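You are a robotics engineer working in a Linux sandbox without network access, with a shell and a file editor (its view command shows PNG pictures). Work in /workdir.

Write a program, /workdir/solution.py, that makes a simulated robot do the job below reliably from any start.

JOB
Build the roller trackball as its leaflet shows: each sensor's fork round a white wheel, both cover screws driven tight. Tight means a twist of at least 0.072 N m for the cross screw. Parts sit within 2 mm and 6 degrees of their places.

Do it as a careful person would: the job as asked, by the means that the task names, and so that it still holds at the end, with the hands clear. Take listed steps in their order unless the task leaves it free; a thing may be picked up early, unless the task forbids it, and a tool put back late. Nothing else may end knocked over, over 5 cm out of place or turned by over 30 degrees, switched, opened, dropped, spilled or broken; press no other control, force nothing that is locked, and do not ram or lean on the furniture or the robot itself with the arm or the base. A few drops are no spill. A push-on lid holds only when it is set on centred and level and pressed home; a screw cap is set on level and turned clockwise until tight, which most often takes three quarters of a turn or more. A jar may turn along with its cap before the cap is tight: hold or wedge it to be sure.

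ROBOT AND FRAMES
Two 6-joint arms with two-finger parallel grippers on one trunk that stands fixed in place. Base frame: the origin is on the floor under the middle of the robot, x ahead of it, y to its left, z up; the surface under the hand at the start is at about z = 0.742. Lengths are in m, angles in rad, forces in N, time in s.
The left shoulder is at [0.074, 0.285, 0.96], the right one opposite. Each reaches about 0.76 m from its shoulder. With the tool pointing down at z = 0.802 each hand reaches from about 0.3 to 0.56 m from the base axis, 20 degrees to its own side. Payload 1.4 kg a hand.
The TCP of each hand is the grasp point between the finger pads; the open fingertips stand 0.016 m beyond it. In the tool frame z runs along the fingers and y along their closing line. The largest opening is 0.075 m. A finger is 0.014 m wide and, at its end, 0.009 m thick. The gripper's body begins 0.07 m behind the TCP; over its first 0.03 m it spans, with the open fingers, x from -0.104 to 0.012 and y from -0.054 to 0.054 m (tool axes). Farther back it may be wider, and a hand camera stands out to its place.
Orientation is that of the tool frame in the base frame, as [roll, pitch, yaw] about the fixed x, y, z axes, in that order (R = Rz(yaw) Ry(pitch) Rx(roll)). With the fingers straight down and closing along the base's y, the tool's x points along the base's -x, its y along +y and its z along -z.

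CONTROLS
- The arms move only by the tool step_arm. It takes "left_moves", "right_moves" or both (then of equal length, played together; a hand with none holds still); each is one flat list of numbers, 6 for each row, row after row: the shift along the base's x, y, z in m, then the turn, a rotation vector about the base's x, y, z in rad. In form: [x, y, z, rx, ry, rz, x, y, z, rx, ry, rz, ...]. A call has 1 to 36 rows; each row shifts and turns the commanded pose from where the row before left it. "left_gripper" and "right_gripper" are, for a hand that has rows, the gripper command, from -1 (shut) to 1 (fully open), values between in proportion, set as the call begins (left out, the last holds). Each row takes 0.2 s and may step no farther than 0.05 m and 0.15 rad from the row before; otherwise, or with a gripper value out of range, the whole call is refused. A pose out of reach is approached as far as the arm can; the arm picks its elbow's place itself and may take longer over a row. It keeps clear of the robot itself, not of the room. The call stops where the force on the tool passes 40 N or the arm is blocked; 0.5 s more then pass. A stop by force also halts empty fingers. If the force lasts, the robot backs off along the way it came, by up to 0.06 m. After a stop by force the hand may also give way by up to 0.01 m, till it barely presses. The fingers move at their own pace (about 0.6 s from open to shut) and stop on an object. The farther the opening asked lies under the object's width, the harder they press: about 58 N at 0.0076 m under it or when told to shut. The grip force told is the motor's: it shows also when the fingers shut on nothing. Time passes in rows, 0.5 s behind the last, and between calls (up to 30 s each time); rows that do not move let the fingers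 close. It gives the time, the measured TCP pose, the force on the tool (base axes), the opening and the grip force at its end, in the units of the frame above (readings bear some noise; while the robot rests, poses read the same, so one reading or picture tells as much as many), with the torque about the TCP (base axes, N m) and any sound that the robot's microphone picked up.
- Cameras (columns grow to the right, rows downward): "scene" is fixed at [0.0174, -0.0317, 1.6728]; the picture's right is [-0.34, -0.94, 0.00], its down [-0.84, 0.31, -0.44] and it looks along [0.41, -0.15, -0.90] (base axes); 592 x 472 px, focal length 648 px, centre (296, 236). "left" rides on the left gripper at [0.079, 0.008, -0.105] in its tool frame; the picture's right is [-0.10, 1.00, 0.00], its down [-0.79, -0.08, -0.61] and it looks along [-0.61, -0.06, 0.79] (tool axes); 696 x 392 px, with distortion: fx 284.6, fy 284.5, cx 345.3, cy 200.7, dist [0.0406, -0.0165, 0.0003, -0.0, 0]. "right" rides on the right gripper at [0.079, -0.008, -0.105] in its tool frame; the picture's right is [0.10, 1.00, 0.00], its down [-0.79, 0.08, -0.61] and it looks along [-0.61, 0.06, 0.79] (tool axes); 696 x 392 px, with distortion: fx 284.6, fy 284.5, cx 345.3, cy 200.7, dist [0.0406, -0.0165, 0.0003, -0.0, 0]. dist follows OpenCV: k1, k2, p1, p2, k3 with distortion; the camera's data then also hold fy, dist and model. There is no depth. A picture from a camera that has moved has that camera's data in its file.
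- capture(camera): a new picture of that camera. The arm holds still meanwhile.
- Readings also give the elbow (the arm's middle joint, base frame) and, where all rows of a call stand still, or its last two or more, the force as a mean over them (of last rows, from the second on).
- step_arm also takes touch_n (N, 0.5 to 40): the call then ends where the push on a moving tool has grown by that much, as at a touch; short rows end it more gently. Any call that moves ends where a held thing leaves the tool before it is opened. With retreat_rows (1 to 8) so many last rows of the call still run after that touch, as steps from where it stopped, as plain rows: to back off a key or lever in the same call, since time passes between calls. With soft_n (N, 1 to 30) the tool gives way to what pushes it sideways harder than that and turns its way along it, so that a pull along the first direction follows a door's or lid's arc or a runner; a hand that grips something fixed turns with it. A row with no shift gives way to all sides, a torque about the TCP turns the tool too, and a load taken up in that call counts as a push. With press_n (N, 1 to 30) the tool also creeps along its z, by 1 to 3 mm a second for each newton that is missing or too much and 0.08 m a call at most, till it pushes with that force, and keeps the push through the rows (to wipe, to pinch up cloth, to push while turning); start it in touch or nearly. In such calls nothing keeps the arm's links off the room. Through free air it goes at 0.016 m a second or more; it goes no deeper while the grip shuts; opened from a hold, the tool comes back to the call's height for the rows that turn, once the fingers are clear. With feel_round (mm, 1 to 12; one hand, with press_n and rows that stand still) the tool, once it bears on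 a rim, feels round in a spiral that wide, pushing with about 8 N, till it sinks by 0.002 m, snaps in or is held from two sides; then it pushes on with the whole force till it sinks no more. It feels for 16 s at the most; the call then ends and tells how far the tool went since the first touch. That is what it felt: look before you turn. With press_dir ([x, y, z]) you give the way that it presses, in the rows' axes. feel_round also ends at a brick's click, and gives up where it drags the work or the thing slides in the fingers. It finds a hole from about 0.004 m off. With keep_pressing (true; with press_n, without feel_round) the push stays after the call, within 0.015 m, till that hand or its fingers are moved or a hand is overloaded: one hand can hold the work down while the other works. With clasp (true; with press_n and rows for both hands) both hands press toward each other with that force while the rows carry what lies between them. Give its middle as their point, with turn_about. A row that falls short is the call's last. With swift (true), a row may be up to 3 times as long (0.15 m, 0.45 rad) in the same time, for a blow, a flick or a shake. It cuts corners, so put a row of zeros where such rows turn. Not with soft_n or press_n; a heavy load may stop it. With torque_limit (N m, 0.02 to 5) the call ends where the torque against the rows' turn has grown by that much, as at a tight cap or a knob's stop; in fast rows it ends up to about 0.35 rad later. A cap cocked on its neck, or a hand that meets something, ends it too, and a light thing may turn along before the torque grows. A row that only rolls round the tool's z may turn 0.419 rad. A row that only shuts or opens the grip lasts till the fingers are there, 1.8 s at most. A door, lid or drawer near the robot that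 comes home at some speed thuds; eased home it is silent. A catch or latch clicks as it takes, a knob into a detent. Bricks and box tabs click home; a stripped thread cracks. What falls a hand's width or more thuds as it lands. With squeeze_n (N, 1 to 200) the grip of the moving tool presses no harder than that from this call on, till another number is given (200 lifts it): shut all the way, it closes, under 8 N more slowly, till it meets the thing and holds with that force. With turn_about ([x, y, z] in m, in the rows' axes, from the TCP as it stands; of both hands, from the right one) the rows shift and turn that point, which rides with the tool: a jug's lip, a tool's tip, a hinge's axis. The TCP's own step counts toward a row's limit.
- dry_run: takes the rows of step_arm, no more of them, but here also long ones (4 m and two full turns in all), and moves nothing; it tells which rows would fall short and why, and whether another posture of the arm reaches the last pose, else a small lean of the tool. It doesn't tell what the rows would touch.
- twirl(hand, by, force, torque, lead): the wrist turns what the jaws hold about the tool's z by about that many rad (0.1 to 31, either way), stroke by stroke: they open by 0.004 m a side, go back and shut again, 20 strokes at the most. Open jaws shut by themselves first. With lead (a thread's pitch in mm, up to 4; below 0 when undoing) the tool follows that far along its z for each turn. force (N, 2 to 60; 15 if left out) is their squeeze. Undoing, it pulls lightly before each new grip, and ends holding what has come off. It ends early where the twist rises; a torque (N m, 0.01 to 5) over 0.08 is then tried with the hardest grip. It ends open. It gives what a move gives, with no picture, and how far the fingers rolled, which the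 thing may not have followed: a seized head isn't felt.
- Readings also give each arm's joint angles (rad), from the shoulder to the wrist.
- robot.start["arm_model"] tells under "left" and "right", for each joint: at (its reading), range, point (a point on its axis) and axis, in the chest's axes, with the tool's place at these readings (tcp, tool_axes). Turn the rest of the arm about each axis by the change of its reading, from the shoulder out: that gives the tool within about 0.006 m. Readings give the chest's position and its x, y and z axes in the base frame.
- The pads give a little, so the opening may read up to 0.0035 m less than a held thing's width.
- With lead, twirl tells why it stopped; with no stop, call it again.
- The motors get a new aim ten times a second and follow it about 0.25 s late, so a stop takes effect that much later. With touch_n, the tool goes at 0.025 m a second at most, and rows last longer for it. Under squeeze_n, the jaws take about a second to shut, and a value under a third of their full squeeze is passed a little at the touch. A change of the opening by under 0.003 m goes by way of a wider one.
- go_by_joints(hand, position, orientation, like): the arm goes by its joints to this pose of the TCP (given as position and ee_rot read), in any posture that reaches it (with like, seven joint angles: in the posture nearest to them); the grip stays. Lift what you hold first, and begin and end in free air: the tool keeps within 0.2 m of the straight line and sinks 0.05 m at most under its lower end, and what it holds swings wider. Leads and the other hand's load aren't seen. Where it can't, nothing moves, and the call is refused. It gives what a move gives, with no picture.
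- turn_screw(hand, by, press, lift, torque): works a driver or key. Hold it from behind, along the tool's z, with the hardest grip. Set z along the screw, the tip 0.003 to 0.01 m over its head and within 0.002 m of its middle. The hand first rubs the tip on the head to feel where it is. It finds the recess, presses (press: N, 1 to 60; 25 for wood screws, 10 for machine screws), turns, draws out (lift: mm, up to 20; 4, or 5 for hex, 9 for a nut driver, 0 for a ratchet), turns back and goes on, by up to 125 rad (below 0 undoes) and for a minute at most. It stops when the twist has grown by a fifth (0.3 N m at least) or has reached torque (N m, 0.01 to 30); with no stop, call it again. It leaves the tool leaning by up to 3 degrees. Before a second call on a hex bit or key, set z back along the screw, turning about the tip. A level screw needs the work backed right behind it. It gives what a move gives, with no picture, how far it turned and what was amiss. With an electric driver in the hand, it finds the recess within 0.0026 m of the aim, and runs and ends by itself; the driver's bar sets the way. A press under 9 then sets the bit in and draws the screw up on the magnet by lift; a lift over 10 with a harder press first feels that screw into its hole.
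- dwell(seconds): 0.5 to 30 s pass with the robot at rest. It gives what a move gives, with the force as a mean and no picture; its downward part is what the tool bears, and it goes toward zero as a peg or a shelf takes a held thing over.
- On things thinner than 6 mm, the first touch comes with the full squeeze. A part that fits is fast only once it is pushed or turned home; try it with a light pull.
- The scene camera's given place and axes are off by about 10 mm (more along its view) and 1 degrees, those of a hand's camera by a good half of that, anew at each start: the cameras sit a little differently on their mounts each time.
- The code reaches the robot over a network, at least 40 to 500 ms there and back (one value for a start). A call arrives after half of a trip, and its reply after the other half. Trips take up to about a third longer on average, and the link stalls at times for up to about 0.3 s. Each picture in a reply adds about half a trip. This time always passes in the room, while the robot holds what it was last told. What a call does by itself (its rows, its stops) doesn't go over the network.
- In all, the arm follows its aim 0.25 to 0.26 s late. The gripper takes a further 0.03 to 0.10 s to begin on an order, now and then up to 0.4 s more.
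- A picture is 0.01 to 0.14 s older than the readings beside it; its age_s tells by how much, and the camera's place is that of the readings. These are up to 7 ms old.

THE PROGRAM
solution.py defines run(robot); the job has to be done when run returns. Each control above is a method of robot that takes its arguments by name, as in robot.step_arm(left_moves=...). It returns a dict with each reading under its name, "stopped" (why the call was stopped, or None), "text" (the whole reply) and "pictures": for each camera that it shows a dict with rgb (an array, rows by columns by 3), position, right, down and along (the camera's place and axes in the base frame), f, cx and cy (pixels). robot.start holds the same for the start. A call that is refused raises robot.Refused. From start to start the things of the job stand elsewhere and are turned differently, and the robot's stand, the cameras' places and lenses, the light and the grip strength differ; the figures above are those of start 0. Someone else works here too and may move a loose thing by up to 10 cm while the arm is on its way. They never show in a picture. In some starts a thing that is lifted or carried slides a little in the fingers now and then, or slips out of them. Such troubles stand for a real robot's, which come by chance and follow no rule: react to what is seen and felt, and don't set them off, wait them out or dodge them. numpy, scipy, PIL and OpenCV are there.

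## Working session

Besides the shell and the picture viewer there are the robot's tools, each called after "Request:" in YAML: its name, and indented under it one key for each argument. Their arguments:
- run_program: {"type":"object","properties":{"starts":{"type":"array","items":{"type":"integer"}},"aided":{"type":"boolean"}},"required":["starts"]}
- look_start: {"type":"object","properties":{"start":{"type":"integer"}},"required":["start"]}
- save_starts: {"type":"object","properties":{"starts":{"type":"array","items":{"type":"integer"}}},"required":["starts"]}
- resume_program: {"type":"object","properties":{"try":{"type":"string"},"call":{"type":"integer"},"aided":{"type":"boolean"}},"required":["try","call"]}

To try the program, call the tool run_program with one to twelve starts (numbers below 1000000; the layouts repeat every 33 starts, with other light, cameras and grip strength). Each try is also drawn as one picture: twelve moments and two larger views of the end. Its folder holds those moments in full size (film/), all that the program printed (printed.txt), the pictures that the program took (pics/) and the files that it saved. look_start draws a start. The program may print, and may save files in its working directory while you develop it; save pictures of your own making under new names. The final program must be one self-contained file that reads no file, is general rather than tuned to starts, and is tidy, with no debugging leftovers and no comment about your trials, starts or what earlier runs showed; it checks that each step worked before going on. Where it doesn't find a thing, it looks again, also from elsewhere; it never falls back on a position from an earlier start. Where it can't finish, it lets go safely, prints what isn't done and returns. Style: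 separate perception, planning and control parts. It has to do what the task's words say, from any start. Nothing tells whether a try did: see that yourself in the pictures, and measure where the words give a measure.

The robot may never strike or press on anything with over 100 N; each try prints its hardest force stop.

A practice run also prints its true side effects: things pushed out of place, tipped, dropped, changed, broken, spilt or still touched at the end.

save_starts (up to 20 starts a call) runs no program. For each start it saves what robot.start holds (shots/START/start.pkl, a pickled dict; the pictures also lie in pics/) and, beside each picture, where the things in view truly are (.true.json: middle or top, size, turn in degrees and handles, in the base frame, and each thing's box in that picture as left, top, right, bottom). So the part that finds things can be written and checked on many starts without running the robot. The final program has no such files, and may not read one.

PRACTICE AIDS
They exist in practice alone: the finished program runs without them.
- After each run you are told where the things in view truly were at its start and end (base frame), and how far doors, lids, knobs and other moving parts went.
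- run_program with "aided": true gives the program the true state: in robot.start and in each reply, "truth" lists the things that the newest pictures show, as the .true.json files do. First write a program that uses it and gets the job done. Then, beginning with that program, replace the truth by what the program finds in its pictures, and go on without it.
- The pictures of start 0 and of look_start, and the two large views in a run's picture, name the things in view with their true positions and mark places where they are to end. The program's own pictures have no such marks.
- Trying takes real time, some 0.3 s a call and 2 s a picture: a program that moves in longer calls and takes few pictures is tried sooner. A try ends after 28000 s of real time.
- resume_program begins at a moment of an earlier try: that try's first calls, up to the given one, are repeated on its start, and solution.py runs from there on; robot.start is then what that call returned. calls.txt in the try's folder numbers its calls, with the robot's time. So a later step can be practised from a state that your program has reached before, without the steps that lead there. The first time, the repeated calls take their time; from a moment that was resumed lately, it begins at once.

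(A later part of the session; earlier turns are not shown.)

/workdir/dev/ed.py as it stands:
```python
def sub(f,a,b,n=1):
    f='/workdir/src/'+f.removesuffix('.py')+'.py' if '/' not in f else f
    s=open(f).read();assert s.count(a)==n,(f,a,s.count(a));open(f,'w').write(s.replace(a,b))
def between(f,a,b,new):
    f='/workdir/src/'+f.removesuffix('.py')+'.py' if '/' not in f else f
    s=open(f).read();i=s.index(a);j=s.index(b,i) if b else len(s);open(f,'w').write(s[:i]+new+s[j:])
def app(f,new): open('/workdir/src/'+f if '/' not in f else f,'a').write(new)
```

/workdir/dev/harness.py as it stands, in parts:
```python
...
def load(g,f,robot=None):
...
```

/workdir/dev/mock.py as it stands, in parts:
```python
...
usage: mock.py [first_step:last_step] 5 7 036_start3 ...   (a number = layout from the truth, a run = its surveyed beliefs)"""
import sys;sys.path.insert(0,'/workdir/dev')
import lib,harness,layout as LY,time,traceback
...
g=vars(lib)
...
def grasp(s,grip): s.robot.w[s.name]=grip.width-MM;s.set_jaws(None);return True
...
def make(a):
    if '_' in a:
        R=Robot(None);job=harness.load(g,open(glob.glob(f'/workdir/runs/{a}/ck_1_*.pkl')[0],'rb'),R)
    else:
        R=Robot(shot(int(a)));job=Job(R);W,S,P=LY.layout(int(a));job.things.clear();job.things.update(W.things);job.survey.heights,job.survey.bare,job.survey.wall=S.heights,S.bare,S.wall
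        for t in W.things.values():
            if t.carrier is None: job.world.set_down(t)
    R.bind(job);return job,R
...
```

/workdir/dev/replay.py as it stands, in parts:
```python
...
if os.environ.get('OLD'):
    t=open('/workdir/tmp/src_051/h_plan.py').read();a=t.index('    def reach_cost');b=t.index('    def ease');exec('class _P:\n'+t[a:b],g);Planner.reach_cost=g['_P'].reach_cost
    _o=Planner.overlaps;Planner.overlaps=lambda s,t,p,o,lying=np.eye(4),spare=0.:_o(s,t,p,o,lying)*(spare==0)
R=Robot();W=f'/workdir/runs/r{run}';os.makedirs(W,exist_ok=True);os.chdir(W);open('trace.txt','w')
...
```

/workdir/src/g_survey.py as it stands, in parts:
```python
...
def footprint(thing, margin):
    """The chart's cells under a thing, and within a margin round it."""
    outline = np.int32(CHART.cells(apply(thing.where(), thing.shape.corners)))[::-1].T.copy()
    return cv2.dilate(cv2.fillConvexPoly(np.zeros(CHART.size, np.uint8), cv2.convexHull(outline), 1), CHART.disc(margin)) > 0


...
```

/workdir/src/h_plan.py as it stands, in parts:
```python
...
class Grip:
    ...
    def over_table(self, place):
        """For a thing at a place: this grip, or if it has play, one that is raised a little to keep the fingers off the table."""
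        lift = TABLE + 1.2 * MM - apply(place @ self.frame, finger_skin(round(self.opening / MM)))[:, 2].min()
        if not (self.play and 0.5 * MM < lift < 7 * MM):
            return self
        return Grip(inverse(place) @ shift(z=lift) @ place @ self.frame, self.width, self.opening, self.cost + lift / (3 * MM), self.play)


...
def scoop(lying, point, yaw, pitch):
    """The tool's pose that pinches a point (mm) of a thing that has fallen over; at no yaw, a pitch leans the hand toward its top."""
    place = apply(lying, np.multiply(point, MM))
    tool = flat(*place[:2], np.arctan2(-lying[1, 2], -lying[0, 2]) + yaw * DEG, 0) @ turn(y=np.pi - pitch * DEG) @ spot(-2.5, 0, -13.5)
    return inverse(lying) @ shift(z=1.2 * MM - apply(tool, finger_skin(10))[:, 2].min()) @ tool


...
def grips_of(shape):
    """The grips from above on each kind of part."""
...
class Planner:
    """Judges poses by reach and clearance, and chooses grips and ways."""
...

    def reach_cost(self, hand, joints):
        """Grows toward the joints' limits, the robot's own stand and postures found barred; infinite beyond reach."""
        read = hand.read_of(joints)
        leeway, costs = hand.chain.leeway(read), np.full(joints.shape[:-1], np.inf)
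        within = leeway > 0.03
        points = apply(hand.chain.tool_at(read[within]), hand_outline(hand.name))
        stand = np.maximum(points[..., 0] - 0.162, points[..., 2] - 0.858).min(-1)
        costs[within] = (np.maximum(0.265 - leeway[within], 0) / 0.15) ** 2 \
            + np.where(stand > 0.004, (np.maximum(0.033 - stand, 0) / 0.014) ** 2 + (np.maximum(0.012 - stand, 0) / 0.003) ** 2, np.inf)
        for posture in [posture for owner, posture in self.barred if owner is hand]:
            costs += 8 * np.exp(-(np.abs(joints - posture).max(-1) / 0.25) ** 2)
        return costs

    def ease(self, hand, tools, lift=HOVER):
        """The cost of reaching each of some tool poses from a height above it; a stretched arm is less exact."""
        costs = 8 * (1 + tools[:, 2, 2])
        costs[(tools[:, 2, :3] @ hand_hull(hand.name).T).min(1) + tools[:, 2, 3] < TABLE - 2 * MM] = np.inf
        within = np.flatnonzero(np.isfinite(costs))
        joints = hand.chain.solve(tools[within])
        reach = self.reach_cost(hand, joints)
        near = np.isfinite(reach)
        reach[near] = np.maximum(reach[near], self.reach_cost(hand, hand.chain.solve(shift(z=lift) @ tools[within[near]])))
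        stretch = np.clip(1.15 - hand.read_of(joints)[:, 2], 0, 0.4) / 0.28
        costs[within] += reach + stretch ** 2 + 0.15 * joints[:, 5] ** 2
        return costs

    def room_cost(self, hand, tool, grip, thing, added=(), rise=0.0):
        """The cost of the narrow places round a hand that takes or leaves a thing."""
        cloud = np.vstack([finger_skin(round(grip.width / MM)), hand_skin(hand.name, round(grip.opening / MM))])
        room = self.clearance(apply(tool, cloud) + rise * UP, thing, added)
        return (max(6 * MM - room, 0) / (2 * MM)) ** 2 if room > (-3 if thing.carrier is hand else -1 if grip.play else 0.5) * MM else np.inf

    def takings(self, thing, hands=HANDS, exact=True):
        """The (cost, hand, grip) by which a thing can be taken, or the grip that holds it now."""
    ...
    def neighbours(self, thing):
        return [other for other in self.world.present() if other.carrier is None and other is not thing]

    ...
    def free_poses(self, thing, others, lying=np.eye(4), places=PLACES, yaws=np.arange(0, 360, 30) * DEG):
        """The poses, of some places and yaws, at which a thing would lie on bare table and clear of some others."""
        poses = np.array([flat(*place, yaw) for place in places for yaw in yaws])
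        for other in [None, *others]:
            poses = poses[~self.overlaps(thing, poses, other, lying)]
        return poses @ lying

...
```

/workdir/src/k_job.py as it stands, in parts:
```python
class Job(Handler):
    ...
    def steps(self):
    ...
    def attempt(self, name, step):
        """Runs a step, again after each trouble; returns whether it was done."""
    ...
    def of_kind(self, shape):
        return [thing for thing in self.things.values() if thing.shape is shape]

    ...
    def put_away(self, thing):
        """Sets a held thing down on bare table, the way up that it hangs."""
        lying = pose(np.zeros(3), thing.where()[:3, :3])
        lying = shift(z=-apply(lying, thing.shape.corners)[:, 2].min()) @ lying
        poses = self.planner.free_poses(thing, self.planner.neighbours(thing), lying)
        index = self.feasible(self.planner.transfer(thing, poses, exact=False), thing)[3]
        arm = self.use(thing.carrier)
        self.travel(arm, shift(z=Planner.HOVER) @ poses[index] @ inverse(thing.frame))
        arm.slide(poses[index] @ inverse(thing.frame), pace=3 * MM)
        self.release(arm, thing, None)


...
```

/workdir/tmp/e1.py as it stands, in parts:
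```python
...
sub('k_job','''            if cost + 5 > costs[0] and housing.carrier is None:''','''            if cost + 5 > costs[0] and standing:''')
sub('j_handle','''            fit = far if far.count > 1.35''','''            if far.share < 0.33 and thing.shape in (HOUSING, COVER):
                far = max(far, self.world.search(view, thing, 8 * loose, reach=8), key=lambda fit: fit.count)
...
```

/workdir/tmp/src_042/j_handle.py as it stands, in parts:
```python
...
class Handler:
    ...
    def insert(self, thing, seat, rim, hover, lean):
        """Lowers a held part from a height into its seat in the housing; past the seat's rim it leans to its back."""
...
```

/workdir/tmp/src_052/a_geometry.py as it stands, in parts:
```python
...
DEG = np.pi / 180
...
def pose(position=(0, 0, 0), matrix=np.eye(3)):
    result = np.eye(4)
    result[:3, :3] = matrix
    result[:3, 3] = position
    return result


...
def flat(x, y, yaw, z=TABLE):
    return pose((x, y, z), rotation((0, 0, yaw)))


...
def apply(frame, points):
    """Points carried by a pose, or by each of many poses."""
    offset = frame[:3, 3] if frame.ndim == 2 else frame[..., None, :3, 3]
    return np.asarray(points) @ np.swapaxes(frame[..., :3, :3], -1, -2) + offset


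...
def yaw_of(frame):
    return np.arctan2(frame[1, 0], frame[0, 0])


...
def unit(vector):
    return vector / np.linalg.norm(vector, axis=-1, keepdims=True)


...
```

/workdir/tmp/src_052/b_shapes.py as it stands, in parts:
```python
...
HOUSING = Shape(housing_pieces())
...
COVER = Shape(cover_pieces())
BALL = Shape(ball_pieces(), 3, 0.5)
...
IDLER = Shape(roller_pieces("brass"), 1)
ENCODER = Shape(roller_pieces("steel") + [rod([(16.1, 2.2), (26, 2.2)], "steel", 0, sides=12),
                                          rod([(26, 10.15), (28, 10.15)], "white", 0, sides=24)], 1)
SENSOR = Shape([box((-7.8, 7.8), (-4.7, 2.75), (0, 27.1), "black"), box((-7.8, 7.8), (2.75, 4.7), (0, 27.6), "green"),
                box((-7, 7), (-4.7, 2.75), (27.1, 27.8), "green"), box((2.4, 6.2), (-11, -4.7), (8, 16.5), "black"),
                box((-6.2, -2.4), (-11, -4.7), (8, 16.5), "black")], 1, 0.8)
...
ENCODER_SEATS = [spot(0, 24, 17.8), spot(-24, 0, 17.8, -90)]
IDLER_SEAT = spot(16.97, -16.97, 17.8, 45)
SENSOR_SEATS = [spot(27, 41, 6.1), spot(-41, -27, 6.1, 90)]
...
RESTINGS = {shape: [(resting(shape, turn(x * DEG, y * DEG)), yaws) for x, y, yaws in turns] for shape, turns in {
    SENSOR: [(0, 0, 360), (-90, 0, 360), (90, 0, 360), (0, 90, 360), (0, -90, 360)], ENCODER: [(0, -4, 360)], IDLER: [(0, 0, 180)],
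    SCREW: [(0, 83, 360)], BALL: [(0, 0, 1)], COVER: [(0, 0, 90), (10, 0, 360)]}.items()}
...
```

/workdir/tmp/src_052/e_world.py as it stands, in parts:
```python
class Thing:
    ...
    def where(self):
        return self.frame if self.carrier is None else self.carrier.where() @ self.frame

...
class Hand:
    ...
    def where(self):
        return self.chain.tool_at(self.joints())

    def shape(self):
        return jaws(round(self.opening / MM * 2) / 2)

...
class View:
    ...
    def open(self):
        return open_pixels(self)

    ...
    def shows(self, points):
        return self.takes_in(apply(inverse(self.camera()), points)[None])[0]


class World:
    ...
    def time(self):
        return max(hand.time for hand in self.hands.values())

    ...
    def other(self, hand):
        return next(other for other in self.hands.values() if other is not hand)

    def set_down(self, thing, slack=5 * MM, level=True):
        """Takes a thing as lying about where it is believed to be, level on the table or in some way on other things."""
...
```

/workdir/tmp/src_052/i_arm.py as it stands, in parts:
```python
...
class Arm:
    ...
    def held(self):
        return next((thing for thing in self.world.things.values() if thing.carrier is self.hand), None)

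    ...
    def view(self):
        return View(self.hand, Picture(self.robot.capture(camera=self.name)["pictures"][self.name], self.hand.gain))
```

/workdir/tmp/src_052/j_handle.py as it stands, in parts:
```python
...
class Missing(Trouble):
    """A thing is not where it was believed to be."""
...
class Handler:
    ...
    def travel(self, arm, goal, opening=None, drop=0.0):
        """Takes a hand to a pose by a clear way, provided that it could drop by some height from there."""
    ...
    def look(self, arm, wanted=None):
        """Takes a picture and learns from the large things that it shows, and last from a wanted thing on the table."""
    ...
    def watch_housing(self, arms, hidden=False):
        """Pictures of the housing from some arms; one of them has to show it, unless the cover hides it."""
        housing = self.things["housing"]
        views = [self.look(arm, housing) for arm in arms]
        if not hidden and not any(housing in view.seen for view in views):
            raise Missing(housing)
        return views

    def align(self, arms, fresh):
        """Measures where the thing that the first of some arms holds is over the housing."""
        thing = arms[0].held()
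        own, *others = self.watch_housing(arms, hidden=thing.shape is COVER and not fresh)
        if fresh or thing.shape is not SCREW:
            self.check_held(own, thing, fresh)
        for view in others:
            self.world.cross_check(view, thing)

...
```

```bash
cd /workdir && cat > tmp/e2.py <<'EOF'
import sys;sys.path.insert(0,'/workdir/dev')
from ed import sub
sub('j_handle','''        thing = arms[0].held()
        own, *others = self.watch_housing(arms, hidden=thing.shape is COVER and not fresh)
''','''        thing = arms[0].held()
        own, *others = self.watch_housing(arms, hidden=thing.shape is COVER)
        if fresh and not any(self.things["housing"] in view.seen for view in (own, *others)):
            self.look_past(arms[0])
            own, *others = self.watch_housing(arms, hidden=True)
''')
sub('j_handle','''    def align(self, arms, fresh):''','''    def look_past(self, arm):
        """Moves a held cover to one side for a look at the housing that it hides, and back."""
        housing, hover = self.things["housing"], arm.hand.where()
        asides = np.array([pose(way * unit(hover[:3, 1] * [1, 1, 0])) @ hover for way in (0.1, -0.1, 0.07, -0.07)])
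        costs = self.planner.ease(arm.hand, asides, 0) + [0, 0, 3, 3]
        for aside in asides[np.argsort(costs)[:np.isfinite(costs).sum()]]:
            with contextlib.suppress(Barred):
                self.travel(arm, aside)
                if housing in self.look(arm, housing).seen:
                    return self.travel(arm, hover)
        raise Missing(housing)

    def align(self, arms, fresh):''')
sub('k_job','''        poses = self.planner.free_poses(thing, self.planner.neighbours(thing), lying)
''','''        poses = self.planner.free_poses(thing, [other for other in self.things.values() if other.carrier is None], lying)
''')
EOF
python tmp/e2.py; cat dev/mock.py; cat tmp/t81.py
```

```text
"""Runs the job offline on perfect perception and no contact: catches code errors and planning dead ends.
usage: mock.py [first_step:last_step] 5 7 036_start3 ...   (a number = layout from the truth, a run = its surveyed beliefs)"""
import sys;sys.path.insert(0,'/workdir/dev')
import lib,harness,layout as LY,time,traceback
from lib import *
g=vars(lib)
class Robot:
    class Refused(Exception): pass
    def __init__(s,start): s.start=start;s.calls=0;s.rows=0;s.stand=1
    def bind(s,job): s.job=job;s.cmd={n:a.command for n,a in job.arms.items()};s.read={n:a.hand.read for n,a in job.arms.items()};s.w={n:a.hand.opening for n,a in job.arms.items()}
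    def reply(s):
        r=dict(stopped=None,time=s.rows*.2);s.calls+=1
        for n,a in s.job.arms.items():
            T=a.chain.tool_at(s.read[n]);r[n+'_position']=T[:3,3];r[n+'_ee_rot']=Rotation.from_matrix(T[:3,:3]).as_euler('xyz');r[n+'_width']=s.w[n]
        return r
    def step_arm(s,**k):
        for n,a in s.job.arms.items():
            for row in np.reshape(k.get(n+'_moves',[]),(-1,6)):
                assert np.linalg.norm(row[:3])<=.05 and np.linalg.norm(row[3:])<=.15;s.rows+=1
                s.cmd[n]=moved_by(s.cmd[n],row);q=a.chain.solve(s.cmd[n]);c,b=np.array([Arm.CENTRES,Arm.BANDS])+a.loaded(q[None])[0];q=q-c-a.bearing(q[None])[0]
                s.read[n]=np.clip(s.read[n],q-b,q+b)
                P=apply(s.cmd[n],hand_skin(n,round(s.w[n]/MM)));s.stand=min(getattr(s,'stand',1),np.maximum(P[:,0]-.17,P[:,2]-.862).min())
            if n+'_gripper' in k: s.w[n]=.0375*(k[n+'_gripper']+1)
        return s.reply()
    def dry_run(s,**k): s.calls+=1;return dict(text='every row is in reach')
    def go_by_joints(s,**k): return s.reply()
def grasp(s,grip): s.robot.w[s.name]=grip.width-MM;s.set_jaws(None);return True
Arm.grasp=grasp
Arm.view=lambda s:View(s.hand,s.hand.first_picture)
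Arm.pressing=lambda s,force,joints,point=None:np.zeros_like(joints)
g["likeness"]=lambda view,tints,shape,frame,reach=0:(1.0,frame)
View.tints=None
def _rec(s,views,thing,place,hints):
    thing.lost=False;s.world.set_down(thing);return False
Survey.recognise=_rec;Survey.find_holes=lambda *a:0
World.match=lambda s,view,thing,spread,start=None,reach=3:Fit(inverse(view.camera())@thing.where(),np.diag(1/np.square([3e-4]*3+[5e-3]*3)),.8,300)
_st=Screwing.stroke
Screwing.stroke=lambda s:(_st(s),setattr(s,'n',getattr(s,'n',0)+1),s.n>1)[2]
import os
if os.environ.get('SLID'):
    Screwing.stroke=lambda s:(_st(s),setattr(s,'n',getattr(s,'n',0)+1),s.n==1 and s.arm.robot.w.update(right=.026),s.n>2)[3]
def make(a):
    if '_' in a:
        R=Robot(None);job=harness.load(g,open(glob.glob(f'/workdir/runs/{a}/ck_1_*.pkl')[0],'rb'),R)
    else:
        R=Robot(shot(int(a)));job=Job(R);W,S,P=LY.layout(int(a));job.things.clear();job.things.update(W.things);job.survey.heights,job.survey.bare,job.survey.wall=S.heights,S.bare,S.wall
        for t in W.things.values():
            if t.carrier is None: job.world.set_down(t)
    R.bind(job);return job,R
if __name__=='__main__':
    A=sys.argv[1:];lo,hi=map(int,A.pop(0).split(':')) if ':' in A[0] else (1,99)
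    for a in A:
        job,R=make(a);t0=time.time();notes=[];g['print']=lambda *x:notes.append(' '.join(x)[:90])
        ot,ow=job.take,job.watchers;seq=[]
        job.take=lambda h,t,*x:(seq.append(h.name[0]+':'+t.name[:3]) if t.carrier is not h else 0,ot(h,t,*x))[1]
        job.watchers=lambda *x:(lambda r:(seq.append('SOLO') if len(r)<2 else 0,r)[1])(ow(*x))
        try:
            for i,(n,step) in enumerate(job.steps()):
                if lo<=i<=hi and not job.attempt(n,step): notes.append('GAVE UP');break
        except Exception: notes.append(traceback.format_exc()[-700:])
        H=job.things['housing'].where()
        print(a,f'({H[0,3]:.2f},{H[1,3]:.2f},{yaw_of(H)/DEG:.0f}) calls {R.calls} rows {R.rows} stand {R.stand/MM:.0f} cpu {time.time()-t0:.0f}',' '.join(seq),*dict.fromkeys(notes),sep=' | ',flush=True)
# mock: parts that have fallen over
import sys;sys.path.insert(0,'/workdir/dev')
from mock import *
import mock
kind=sys.argv[1];rng=np.random.default_rng(int(sys.argv[2]))

for trial in range(int(sys.argv[3])):
    run=rng.choice(['043_start105','043_start116','043_start120','043_start121','043_start128'])
    R=Robot(None);job=harness.load(g,open(glob.glob(f'/workdir/runs/{run}/ck_{dict(sensor=4,screw=7,roller=2,driver=8)[kind]}_*.pkl')[0],'rb'),R);R.bind(job)
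    part=job.things[dict(sensor='sensor 1',screw='screw 1',roller='encoder roller 1',driver='screwdriver')[kind]];k=rng.integers(1,5) if kind=='sensor' else 0
    if kind=='driver': job.driver_place=part.where()
    lying=RESTINGS[part.shape][k][0] if kind!='driver' else LYING_DRIVER
    H=job.things['housing'].where();P=job.planner.free_poses(part,job.planner.neighbours(part),lying,[H[:2,3]+rng.normal(0,.09,2) for _ in range(200)],[rng.uniform(0,6.28)])
    part.carrier=None;part.frame=P[0];job.world.set_down(part)
    notes=[];g['print']=lambda *x:notes.append(' '.join(x)[:70]);ot=job.take;seq=[];t0=time.time()
    job.take=lambda h,t,gr,*x:(seq.append(f'{h.name[0]}:{t.name[:3]}{t.name[-1]}@{np.degrees(np.arccos(-(t.where()@gr.frame)[2,2])):.0f}') if t.carrier is not h else 0,ot(h,t,gr,*x))[1]
    try: ok=job.attempt(*job.steps()[dict(sensor=4,screw=7,roller=2,driver=8)[kind]])
    except Exception: ok=traceback.format_exc()[-600:]
    print(run[4:],k,P[0][:2,3].round(2),round(np.degrees(np.arctan2(P[0][1,2],P[0][0,2]) if kind in('sensor','screw') else yaw_of(P[0]))),ok,f'cpu {time.time()-t0:.0f}',*seq,*dict.fromkeys(notes),flush=True)
```

```bash
cd /workdir && cat > tmp/t128.py <<'EOF'
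import sys;sys.path.insert(0,'/workdir/dev')
from mock import *
for a,H in (('16',flat(.329,-.045,-13*DEG)),('3',flat(.283,-.013,-151*DEG)),('12',flat(.268,-.102,-137*DEG))):
    job,R=make(a);h=job.things['housing'];h.frame=H;job.world.set_down(h)
    for n in ('sensor 1','sensor 2'): del job.things[n]
    job.watchers=lambda arm,*x:[arm];ol=job.look;log=[]
    def look(arm,wanted=None):
        v=ol(arm,wanted)
        if arm.held():
            d=np.linalg.norm((arm.held().where()[:3,3]-h.where()[:3,3])[:2]);log.append((round(d*1e3),round(v.shows(apply(h.where(),HOUSING.points)).mean(),2)))
            if d<.03: v.seen.discard(h)
        return v
    job.look=look
    print(a,job.attempt(*job.steps()[6]),log,R.calls,flush=True)
EOF
cat > tmp/t129.py <<'EOF'
import sys;sys.path.insert(0,'/workdir/dev')
from mock import *
job,R=make('24');h=job.things['housing'];h.frame=flat(.318,-.16,37*DEG);job.world.set_down(h)
del job.things['sensor 1'];p=job.things['sensor 2'];P=job.planner
for k in (1,2,3,4):
    ly=RESTINGS[SENSOR][k][0];print(k,'mid z',apply(ly,SENSOR.corners)[:,2].max()/2,np.round(ly[2,:3],1))
    for yaw in (-109,71,-19,161):
        f=flat(0,0,yaw*DEG)@ly;m=(apply(f,SENSOR.corners).min(0)+apply(f,SENSOR.corners).max(0))/2;p.frame=pose([.237-m[0],-.263-m[1],0])@f;job.world.set_down(p)
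        grips=[x.over_table(p.where()) for x in grips_of(SENSOR)];tools=p.where()@np.array([x.frame for x in grips]);e=P.ease(job.world.hands['right'],tools)
        T=P.takings(p,exact=False)
        print('  ',yaw,'top toward',round(np.degrees(np.arctan2(f[1,2],f[0,2]))),'ease',np.round(np.sort(e)[:4],1),'takings',sorted((round(c,1),x.play>0) for c,_,x in T)[:3],flush=True)
EOF
(timeout 100 python tmp/t128.py 2>&1 | tail) & (timeout 100 python tmp/t129.py 2>&1 | tail -22); wait
python - <<'EOF'
import cv2,numpy as np
fs=['/workdir/runs/053_start321/pics/'+n+'.png' for n in ('237_right','248_right','289_right','297_right')]
ims=[cv2.imread(f) for f in fs]
cv2.imwrite('/workdir/tmp/v.png',np.vstack([np.hstack(ims[i:i+2]) for i in range(0,len(ims)-1,2)]))
EOF
```

```text
1 mid z 0.007850000000000001 [ 0. -1.  0.]
   -109 top toward -19 ease [2.5 inf inf inf] takings []
   71 top toward 161 ease [2.4 inf inf inf] takings []
   -19 top toward 71 ease [2.4 inf inf inf] takings [(np.float64(8.2), np.True_), (np.float64(11.1), np.True_)]
   161 top toward -109 ease [2.4 inf inf inf] takings [(np.float64(8.2), np.True_)]
2 mid z 0.007850000000000001 [0. 1. 0.]
   -109 top toward 161 ease [2.4 inf inf inf] takings []
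   71 top toward -19 ease [2.5 inf inf inf] takings []
   -19 top toward -109 ease [2.4 inf inf inf] takings [(np.float64(8.2), np.True_)]
   161 top toward 71 ease [2.4 inf inf inf] takings [(np.float64(8.2), np.True_), (np.float64(11.1), np.True_)]
3 mid z 0.007800000000000001 [-1.  0.  0.]
   -109 top toward -109 ease [ 3. inf inf inf] takings [(np.float64(8.7), np.True_)]
   71 top toward 71 ease [2.1 inf inf inf] takings [(np.float64(8.2), np.True_), (np.float64(9.2), np.True_)]
   -19 top toward -19 ease [2.8 inf inf inf] takings [(np.float64(9.4), np.True_)]
   161 top toward 161 ease [2.1 inf inf inf] takings []
4 mid z 0.007800000000000001 [1. 0. 0.]
   -109 top toward 71 ease [2.8 inf inf inf] takings [(np.float64(8.6), np.True_), (np.float64(14.8), np.True_)]
   71 top toward -109 ease [2.1 inf inf inf] takings [(np.float64(8.2), np.True_)]
   -19 top toward 161 ease [2.6 inf inf inf] takings [(np.float64(11.2), np.True_)]
   161 top toward -19 ease [2.3 inf inf inf] takings []
16 True [(0, np.float64(0.92)), (100, np.float64(0.96)), (0, np.float64(0.92)), (2, np.float64(0.79))] 18
3 True [(0, np.float64(0.83)), (100, np.float64(0.86)), (0, np.float64(0.83)), (2, np.float64(0.77))] 18
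12 True [(0, np.float64(0.87)), (100, np.float64(0.88)), (0, np.float64(0.87)), (3, np.float64(0.79))] 18
```

View /workdir/tmp/v.png

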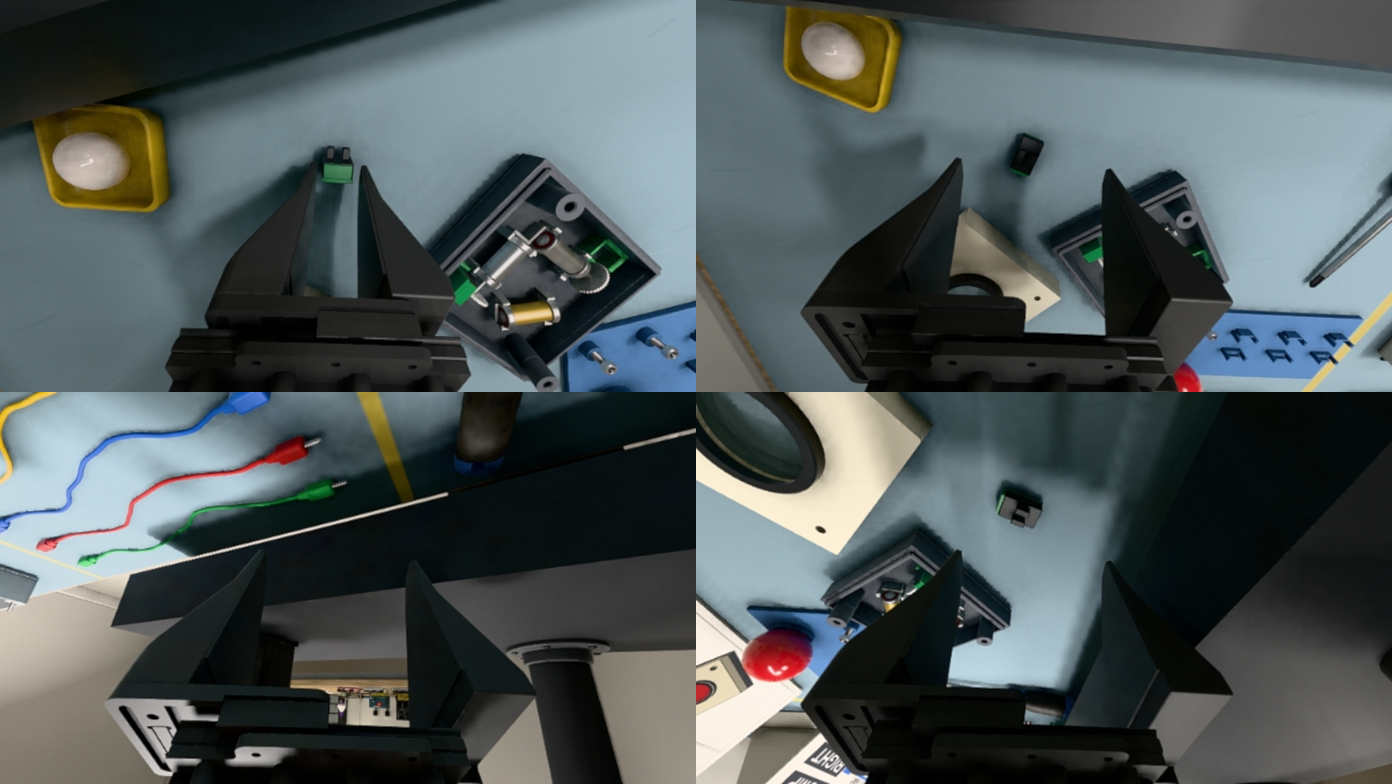

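```bash
cd /workdir && python - <<'EOF'
import sys;sys.path.insert(0,'/workdir/dev')
from ed import sub
sub('h_plan','''                      for yaw in range(0, 360, 90) for pitch in (-12, 5, 25)]
    elif shape is BALL:''','''                      for yaw in range(0, 360, 90) for pitch in (-12, 5, 25)]
            grips += [(scoop(lying, (0, -3.15, 13.5), yaw + askew, pitch), 28 if yaw % 180 else 16, 16, 3, 10)
                      for yaw in range(0, 360, 90) for askew in (-20, 20) for pitch in (-20, -5, 12, 28)]
    elif shape is BALL:''')
EOF
cat > tmp/t130.py <<'EOF'
import sys;sys.path.insert(0,'/workdir/dev')
from mock import *
k,yaw=int(sys.argv[1]),int(sys.argv[2])
job,R=make('24');h=job.things['housing'];h.frame=flat(.318,-.16,37*DEG);job.world.set_down(h)
for n,seat in (('encoder roller 1',ENCODER_SEATS[0]),('encoder roller 2',ENCODER_SEATS[1]),('idler roller',IDLER_SEAT),('sensor 1',min(SENSOR_SEATS,key=lambda s:(h.frame@s)[1,3]))):
    t=job.things[n];t.carrier,t.frame,t.seat,t.confirmed=h,seat,seat,True
p=job.things['sensor 2'];P=job.planner
ly=RESTINGS[SENSOR][k][0];f=flat(0,0,yaw*DEG)@ly;m=(apply(f,SENSOR.corners).min(0)+apply(f,SENSOR.corners).max(0))/2;p.frame=pose([.237-m[0],-.263-m[1],0])@f;job.world.set_down(p)
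grips=[x.over_table(p.where()) for x in grips_of(SENSOR)];tools=p.where()@np.array([x.frame for x in grips]);H=job.world.hands['right'];e=P.ease(H,tools)
print(len(grips),'fork up' if ly[2,1]>0 else 'fork down',[(round(e[i],1),np.round(tools[i][:3,0],1).tolist(),round(grips[i].width*1e3),round(P.room_cost(H,tools[i],grips[i],p),1)) for i in np.flatnonzero(e<12)])
notes=[];g['print']=lambda *x:notes.append(' '.join(x)[:70]);ot=job.take;seq=[];t0=time.time()
job.take=lambda h,t,gr,*x:(seq.append(f'{h.name[0]}:{t.name[:3]}{t.name[-1]}@{np.degrees(np.arccos(-(t.where()@gr.frame)[2,2])):.0f}') if t.carrier is not h else 0,ot(h,t,gr,*x))[1]
ok=job.attempt(*job.steps()[4]);print(k,yaw,ok,f'cpu {time.time()-t0:.0f} stand {R.stand*1e3:.0f}',*seq,*dict.fromkeys(notes),flush=True)
EOF
(timeout 70 python tmp/t130.py 1 -109 2>&1 | tail -5) & (timeout 70 python tmp/t130.py 2 71 2>&1 | tail -5); wait; grep -n "def grasp" -A16 src/i_arm.py
```

```text
Traceback (most recent call last):
  File "/workdir/tmp/t130.py", line 6, in <module>
    t=job.things[n];t.carrier,t.frame,t.seat,t.confirmed=h,seat,seat,True
      ~~~~~~~~~~^^^
KeyError: 'encoder roller 1'
Traceback (most recent call last):
  File "/workdir/tmp/t130.py", line 6, in <module>
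    t=job.things[n];t.carrier,t.frame,t.seat,t.confirmed=h,seat,seat,True
      ~~~~~~~~~~^^^
KeyError: 'encoder roller 1'
117:    def grasp(self, grip):
118-        """Shuts the jaws; they open again unless they meet the width of the grip."""
119-        self.set_jaws(0, squeeze_n=200)
120-        if -4.5 * MM < self.hand.opening - grip.width < 2 * MM + grip.play:
121-            return True
122-        self.set_jaws(grip.opening)
123-        return False
124-
125-    def course(self, stations):
126-        """A path by the joints through some stations."""
127-        stations = np.array([self.hand.joints(), *stations])
128-        places = self.chain.tool_at(stations)[:, :3, 3]
129-        rows = np.maximum(np.linalg.norm(np.diff(places, axis=0), axis=1) / 0.026,
130-                          np.abs(np.diff(stations, axis=0)).max(1) / 0.085) + 0.1
131-        marks = np.r_[0, np.cumsum(rows)]
132-        shares = eased(int(marks[-1]) + 3) * marks[-1]
133-        return list(np.array([np.interp(shares, marks, column) for column in stations.T]).T)
```

```bash
cd /workdir && python - <<'EOF'
s=open('tmp/t130.py').read()
s=s.replace("for n,seat in (('encoder roller 1',ENCODER_SEATS[0]),('encoder roller 2',ENCODER_SEATS[1]),('idler roller',IDLER_SEAT),('sensor 1',","for t,seat in (*zip(job.of_kind(ENCODER),ENCODER_SEATS),(job.of_kind(IDLER)[0],IDLER_SEAT),(job.things['sensor 1'],").replace("t=job.things[n];","")
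open('tmp/t130.py','w').write(s)
EOF
(timeout 70 python tmp/t130.py 1 -109 2>&1 | tail -5) & (timeout 70 python tmp/t130.py 2 71 2>&1 | tail -5); wait
```

```text
286 fork down [(np.float64(2.5), [-0.3, -0.9, 0.2], 28, inf), (np.float64(2.4), [-0.0, 0.9, 0.3], 28, np.float64(5.8)), (np.float64(2.1), [-0.0, 1.0, 0.1], 28, np.float64(5.8)), (np.float64(2.5), [-0.0, 1.0, -0.2], 28, np.float64(5.8)), (np.float64(2.1), [-0.7, 0.6, 0.3], 16, inf), (np.float64(2.1), [-0.9, -0.0, 0.3], 16, inf), (np.float64(1.2), [-0.6, -0.7, 0.3], 28, inf), (np.float64(3.0), [0.0, -0.9, 0.3], 28, inf), (np.float64(2.5), [0.0, -1.0, 0.1], 28, np.float64(5.8)), (np.float64(2.7), [0.0, -1.0, -0.2], 28, np.float64(5.8)), (np.float64(3.5), [0.0, -0.9, -0.5], 28, np.float64(5.8))]
1 -109 True cpu 15 stand 4 r:sen2@5 r:sen2@40 r:sen2@0
286 fork up [(np.float64(2.5), [-0.3, -0.9, 0.2], 28, inf), (np.float64(2.4), [-0.0, 0.9, 0.3], 28, np.float64(5.8)), (np.float64(2.1), [-0.0, 1.0, 0.1], 28, np.float64(5.8)), (np.float64(2.5), [-0.0, 1.0, -0.2], 28, np.float64(5.8)), (np.float64(2.1), [-0.7, 0.6, 0.3], 16, inf), (np.float64(2.1), [-0.9, -0.0, 0.3], 16, inf), (np.float64(1.2), [-0.6, -0.7, 0.3], 28, inf), (np.float64(3.0), [0.0, -0.9, 0.3], 28, inf), (np.float64(2.5), [0.0, -1.0, 0.1], 28, np.float64(5.8)), (np.float64(2.7), [0.0, -1.0, -0.2], 28, np.float64(5.8)), (np.float64(3.5), [0.0, -0.9, -0.5], 28, np.float64(5.8))]
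2 71 True cpu 15 stand 4 r:sen2@5 r:sen2@40 r:sen2@0
```

```bash
cd /workdir && python - <<'EOF'
import cv2,numpy as np,glob,json
fs=sorted(glob.glob('runs/053_start326/pics/*.png'),key=lambda f:int(f.split('/')[-1].split('_')[0]))
out=[]
for f in fs:
    n=int(f.split('/')[-1].split('_')[0])
    if 380<n<720:
        d=json.load(open(f[:-3]+'json'));out.append(f"{f.split('/')[-1][:-4]}:{np.round(np.array(d['position'])*100).astype(int).tolist()}".replace(' ',''))
print(*out)
for t in json.load(open('shots/326/pics/000_scene.true.json')) if True else []:
    if 'driver' in str(t): print(t)
EOF
grep -n "def driver\|^DRIVER" -A8 src/b_shapes.py | head -30; grep -n "def has_slid" -A6 src/e_world.py
```

```text
392_right:[21,-33,109] 395_right:[26,-33,108] 398_right:[31,-34,105] 401_right:[31,-13,105] 404_right:[26,-13,106] 408_right:[21,-11,109] 413_left:[20,15,109] 416_left:[25,14,106] 419_left:[31,13,105] 422_left:[33,6,91] 424_left:[33,6,87] 431_left:[33,9,91] 437_left:[33,9,90] 440_left:[27,9,91] 442_left:[27,9,88] 446_left:[27,9,91] 449_left:[34,5,103] 452_right:[18,-7,95] 454_right:[22,-3,93] 457_right:[25,0,91] 466_left:[34,5,103] 469_right:[18,-7,95] 471_right:[22,-3,93] 473_right:[25,0,91] 486_left:[34,5,103] 489_right:[18,-7,95] 491_right:[22,-3,93] 493_right:[25,0,91] 507_left:[34,5,103] 510_right:[18,-7,95] 512_right:[22,-3,93] 514_right:[25,0,91] 525_left:[34,5,103] 528_right:[18,-7,95] 530_right:[22,-3,93] 532_right:[25,0,92] 544_left:[34,5,103] 547_right:[18,-7,95] 549_right:[22,-4,93] 551_right:[25,-1,91] 561_right:[25,-1,91] 567_right:[39,-4,106] 568_left:[28,17,92] 570_right:[39,-4,105] 571_left:[28,17,92] 587_right:[39,-4,105] 594_right:[39,-4,106] 595_left:[28,17,92] 597_right:[39,-4,105] 598_left:[28,17,92] 615_right:[39,-4,105] 629_right:[39,-4,104]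 638_right:[39,-4,104] 652_right:[39,-4,105] 667_right:[39,-4,105] 681_right:[40,-4,104] 698_right:[39,-3,104] 707_right:[39,-4,104]
58:def driver_pieces():
59-    """The screwdriver along x; its handle is a little flat where it lies and on top."""
60-    pieces = [rod([(102, 0.8), (97.9, 3.05), (86.2, 3.05)], "rubber", 0, sides=12),
61-              rod([(86.2, 3.05), (-0.7, 3.05)], "chrome", 0, sides=12)]
62-    for points, material in [rod([(-0.7, 7.2), (-1.9, 11.2), (-6.9, 13.35), (-19.3, 11.9)], "handle", 0),
63-                             rod([(-19.3, 11.9), (-24.7, 12.7)], "handle", 0),
64-                             rod([(-24.7, 12.7), (-42, 15.9), (-56, 16.2), (-85.6, 16.3)], "rubber", 0),
65-                             rod([(-85.6, 16.3), (-95, 15.9), (-100.2, 11), (-101.5, 8.6)], "handle", 0)]:
66-        flats = 0.895 * np.hypot(points[:, 1], points[:, 2])
--
107:DRIVER = Shape(driver_pieces(), 2)
108-
109-
110-def spot(x, y, z, yaw=0.0):
111-    """A level pose from millimetres and degrees."""
112-    return flat(x * MM, y * MM, yaw * DEG, z * MM)
113-
114-
115-# Where the parts wait on the blue rest, and where they belong in the housing.
--
125:DRIVER_TIP = np.array([102 * MM, 0, 0])
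126-
127-
128-def resting(shape, matrix):
129-    """The pose of a shape that is turned in some way, with its middle over the origin and its lowest point level with it."""
130-    corners = shape.corners @ matrix[:3, :3].T
131-    return pose(-np.r_[(corners.min(0) + corners.max(0))[:2] / 2, corners[:, 2].min()], matrix[:3, :3])
132-
133-
33:    def has_slid(self):
34-        """Whether the thing has moved so far in the jaws that they have closed further."""
35-        return self.carrier.opening < self.width - 1.3 * MM
36-
37-    def correct(self, step):
38-        self.frame = self.frame @ nudge(step)
39-
```

```bash
cd /workdir && python - <<'EOF'
import cv2,numpy as np
fs=['/workdir/runs/053_start326/pics/'+n+'.png' for n in ('424_left','442_left','449_left','457_right','551_right','561_right')]
ims=[cv2.imread(f) for f in fs]
cv2.imwrite('/workdir/tmp/v.png',np.vstack([np.hstack(ims[i:i+2]) for i in range(0,len(ims)-1,2)]))
EOF
grep -o '"blue screwdriver"[^}]*' shots/326/pics/*.true.json | head -2; python -c "
import json,glob
for f in glob.glob('/workdir/shots/326/pics/*.true.json'):
    d=json.load(open(f)); d=d if isinstance(d,list) else d.get('things',d)
    print([t for t in d if 'driver' in str(t)])"
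```

```text
[]
[]
[]
```

View /workdir/tmp/v.png

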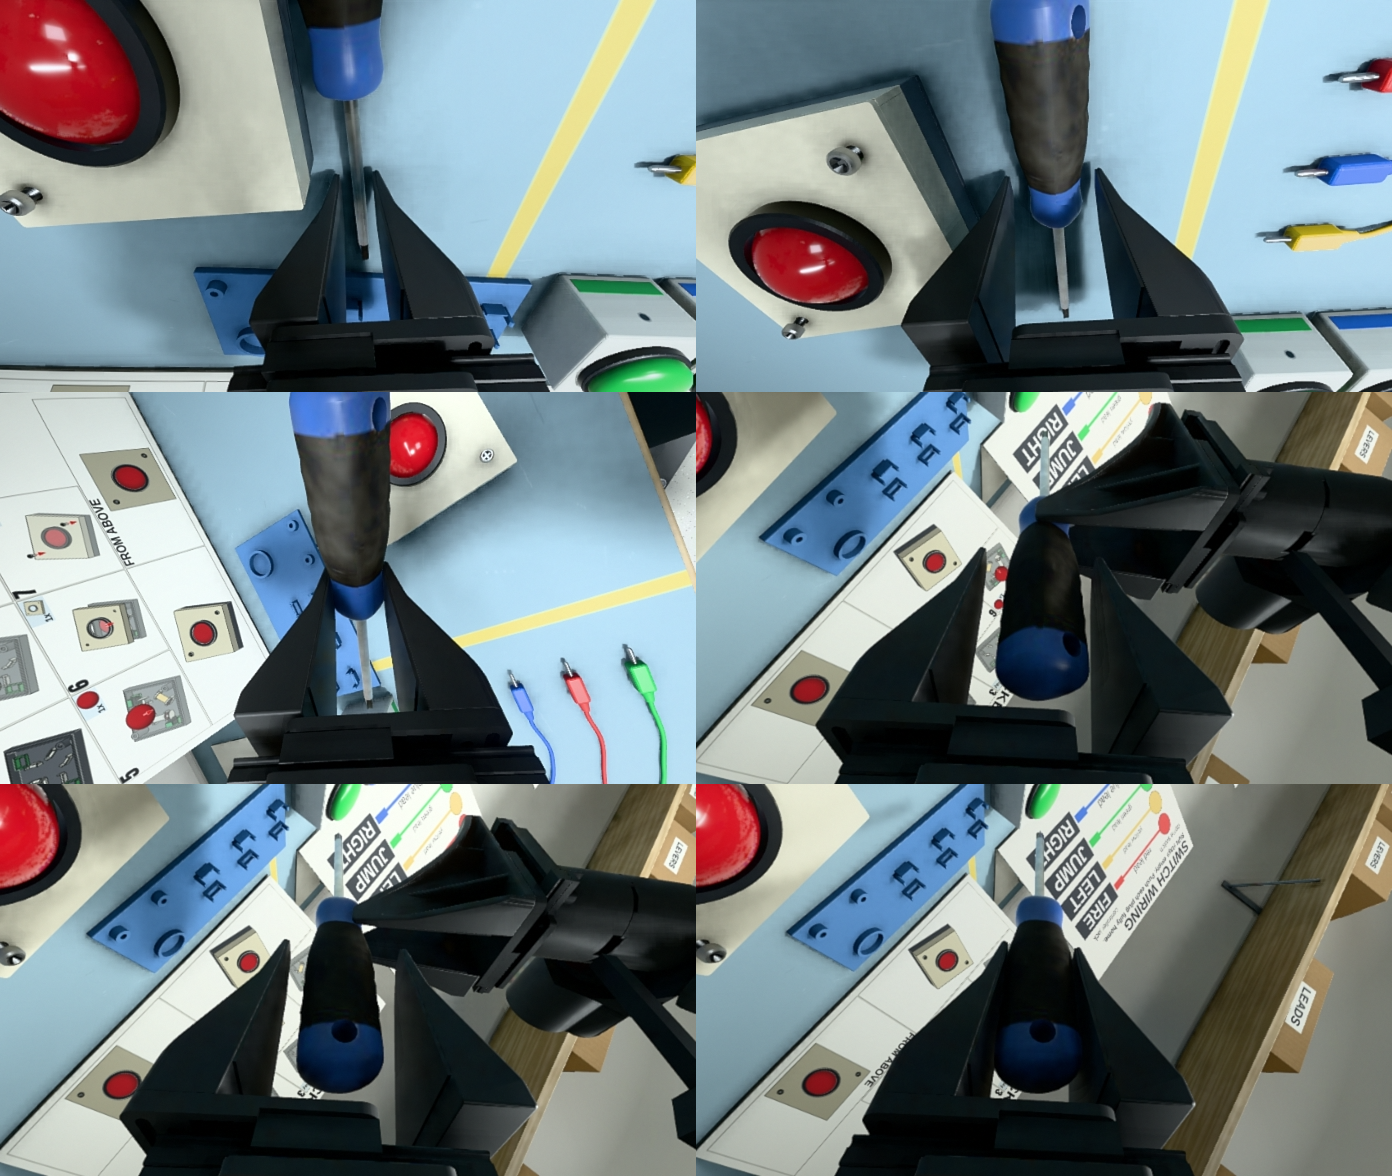

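```bash
cd /workdir && python - <<'EOF'
import sys;sys.path.insert(0,'/workdir/dev')
from ed import sub
sub('j_handle','''        if not taker.grasp(grip):
''','''        # A handle that is offered rolled turns its flats toward the jaws a little more each time they shut.
        if not any(taker.grasp(grip) for _ in range(4)):
''')
EOF
(timeout 130 python dev/mock.py 1:10 24 2>&1 | tail -4) & (timeout 130 python dev/mock.py 1:10 11 2>&1 | tail -4); wait
cat src/[a-y]_*.py > solution.py && python -c "import solution" && rm -rf tmp/src_054 && cp -r src tmp/src_054 && grep -n "open(\|pickle\|/workdir\|truth\|import " solution.py; awk 'length>150' solution.py | wc -l
```

```text
11 | (0.52,-0.33,103) calls 183 rows 1925 stand 38 cpu 71 | r:hou r:enc r:enc r:idl SOLO r:sen SOLO r:sen r:bal r:cov r:scr r:scr l:scr | drive the screws tight: no clear way for the right hand | GAVE UP
24 | (0.31,-0.14,-158) calls 257 rows 2493 stand -3 cpu 93 | r:hou r:enc l:enc r:idl r:sen r:sen r:bal r:cov r:scr r:scr l:scr
8:import contextlib
9:import functools
10:import itertools
12:import cv2
13:import numpy as np
14:from scipy.optimize import least_squares
15:from scipy.spatial import ConvexHull, cKDTree
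16:from scipy.spatial.transform import Rotation
743:    def open(self):
3
```

```bash
cd /workdir && cat > tmp/t131.py <<'EOF'
import sys;sys.path.insert(0,'/workdir/dev')
from mock import *
if sys.argv[1]=='old':
    t=open('/workdir/tmp/src_051/h_plan.py').read();a=t.index('    def reach_cost');b=t.index('    def ease');exec('class _P:\n'+t[a:b],g);Planner.reach_cost=g['_P'].reach_cost
    _o=Planner.overlaps;Planner.overlaps=lambda s,t,p,o,lying=np.eye(4),spare=0.:_o(s,t,p,o,lying)*(spare==0)
for a in sys.argv[2:]:
    job,R=make(a);h=job.things['housing'];P=job.planner;st=P.stations
    print(a,[(t.name,t.where()[:2,3].round(2).tolist()) for t in job.things.values() if t.carrier is None])
    def stations(*x):
        poses,costs,obs=st(*x);free=[i for i in np.argsort(costs) if not obs[i]]
        print('  own',round(costs[0],1),*[(poses[i][:2,3].round(2).tolist(),round(yaw_of(poses[i])/DEG),round(float(costs[i]),1),[o.name for o in obs[i]]) for i in [*np.argsort(costs)[:2],*free[:2]]],flush=True);return poses,costs,obs
    P.stations=stations
    print(sys.argv[1],job.attempt(*job.steps()[1]),h.where()[:2,3].round(2),round(yaw_of(h.where())/DEG),flush=True)
EOF
ls -d runs/04[89]_start{209,242,275} 2>/dev/null; (timeout 75 python tmp/t131.py old 11 048_start209 2>&1 | tail -12 > tmp/o1) & (timeout 75 python tmp/t131.py new 11 048_start209 2>&1 | tail -12 > tmp/o2); wait; cat tmp/o1 tmp/o2
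```

```text
runs/048_start209
11 [('housing', [0.52, -0.33]), ('cover', [0.39, -0.18]), ('screwdriver', [0.39, 0.12]), ('rest', [0.53, -0.07]), ('ball', [0.54, -0.14]), ('sensor 1', [0.34, -0.02]), ('sensor 2', [0.32, -0.07])]
  own 108.7 ([0.52, -0.33], 103, 78.6, []) ([0.52, -0.33], 88, 87.1, []) ([0.52, -0.33], 103, 78.6, []) ([0.52, -0.33], 88, 87.1, [])
old True [ 0.52 -0.33] 103
048_start209 [('housing', [0.53, -0.33]), ('cover', [0.4, -0.18]), ('rest', [0.54, -0.07]), ('screwdriver', [0.39, 0.12]), ('ball', [0.55, -0.14]), ('sensor 1', [0.35, -0.02]), ('sensor 2', [0.33, -0.07])]
  own 112.0 ([0.35, -0.16], 13, 37.4, ['cover']) ([0.35, -0.16], 28, 37.6, ['cover']) ([0.53, -0.33], 118, 112.0, [])
  own 112.0 ([0.35, -0.16], 13, 25.4, []) ([0.35, -0.16], 28, 25.6, []) ([0.35, -0.16], 13, 25.4, []) ([0.35, -0.16], 28, 25.6, [])
old True [ 0.35 -0.16] 13
11 [('housing', [0.52, -0.33]), ('cover', [0.39, -0.18]), ('screwdriver', [0.39, 0.12]), ('rest', [0.53, -0.07]), ('ball', [0.54, -0.14]), ('sensor 1', [0.34, -0.02]), ('sensor 2', [0.32, -0.07])]
  own 108.7 ([0.52, -0.33], 103, 78.6, []) ([0.52, -0.33], 88, 87.1, []) ([0.52, -0.33], 103, 78.6, []) ([0.52, -0.33], 88, 87.1, [])
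new True [ 0.52 -0.33] 103
048_start209 [('housing', [0.53, -0.33]), ('cover', [0.4, -0.18]), ('rest', [0.54, -0.07]), ('screwdriver', [0.39, 0.12]), ('ball', [0.55, -0.14]), ('sensor 1', [0.35, -0.02]), ('sensor 2', [0.33, -0.07])]
  own 112.0 ([0.35, -0.16], 13, 38.9, ['cover']) ([0.35, -0.16], 28, 39.1, ['cover']) ([0.53, -0.33], 118, 112.0, [])
  own 112.0 ([0.35, -0.16], 13, 25.4, []) ([0.35, -0.16], 28, 25.6, []) ([0.35, -0.16], 13, 25.4, []) ([0.35, -0.16], 28, 25.6, [])
new True [ 0.35 -0.16] 13
```

```bash
cd /workdir && cat > tmp/t132.py <<'EOF'
import sys;sys.path.insert(0,'/workdir/dev')
from mock import *
ims=[]
for a in ('11','048_start209'):
    job,R=make(a);h=job.things['housing'];P=job.planner;others=P.neighbours(h)
    places=list(itertools.product(np.arange(0.27, 0.42, 0.02), np.arange(-0.3, 0.0, 0.02)))
    poses=P.free_poses(h,[o for o in others if o.shape not in (SENSOR,COVER)],np.eye(4),places,yaw_of(h.where())+np.arange(0,360,15)*DEG)
    print(a,len(poses),sorted(set(map(tuple,poses[:,:2,3].round(2).tolist()))))
    im=np.dstack([job.survey.bare*120,(job.survey.heights>0)*200,sum(footprint(t,0) for t in job.things.values() if t.carrier is None).clip(0,1)*255]).astype(np.uint8)
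    ims.append(cv2.resize(im[::-1,::-1],(600,int(600*im.shape[0]/im.shape[1])),interpolation=0))
cv2.imwrite('tmp/v.png',np.hstack(ims))
EOF
timeout 60 python tmp/t132.py
```

```text
11 0 []
048_start209 764 [(0.33, -0.22), (0.33, -0.2), (0.33, -0.18), (0.33, -0.16), (0.33, -0.14), (0.33, -0.12), (0.33, -0.1), (0.33, -0.08), (0.33, -0.06), (0.33, -0.04), (0.33, -0.02), (0.35, -0.22), (0.35, -0.2), (0.35, -0.18), (0.35, -0.16), (0.35, -0.14), (0.35, -0.12), (0.35, -0.1), (0.35, -0.08), (0.35, -0.06), (0.35, -0.04), (0.35, -0.02), (0.37, -0.24), (0.37, -0.22), (0.37, -0.2), (0.37, -0.18), (0.37, -0.16), (0.37, -0.14), (0.37, -0.12), (0.37, -0.1), (0.37, -0.08), (0.37, -0.06), (0.37, -0.04), (0.37, -0.02), (0.39, -0.24), (0.39, -0.22), (0.39, -0.2), (0.39, -0.18), (0.39, -0.16), (0.39, -0.14), (0.39, -0.12), (0.39, -0.1), (0.39, -0.08), (0.39, -0.06), (0.39, -0.04), (0.39, -0.02), (0.41, -0.28), (0.41, -0.26), (0.41, -0.24), (0.41, -0.2), (0.41, -0.12), (0.41, -0.1), (0.41, -0.08), (0.41, -0.06), (0.41, -0.04), (0.41, -0.02)]
```

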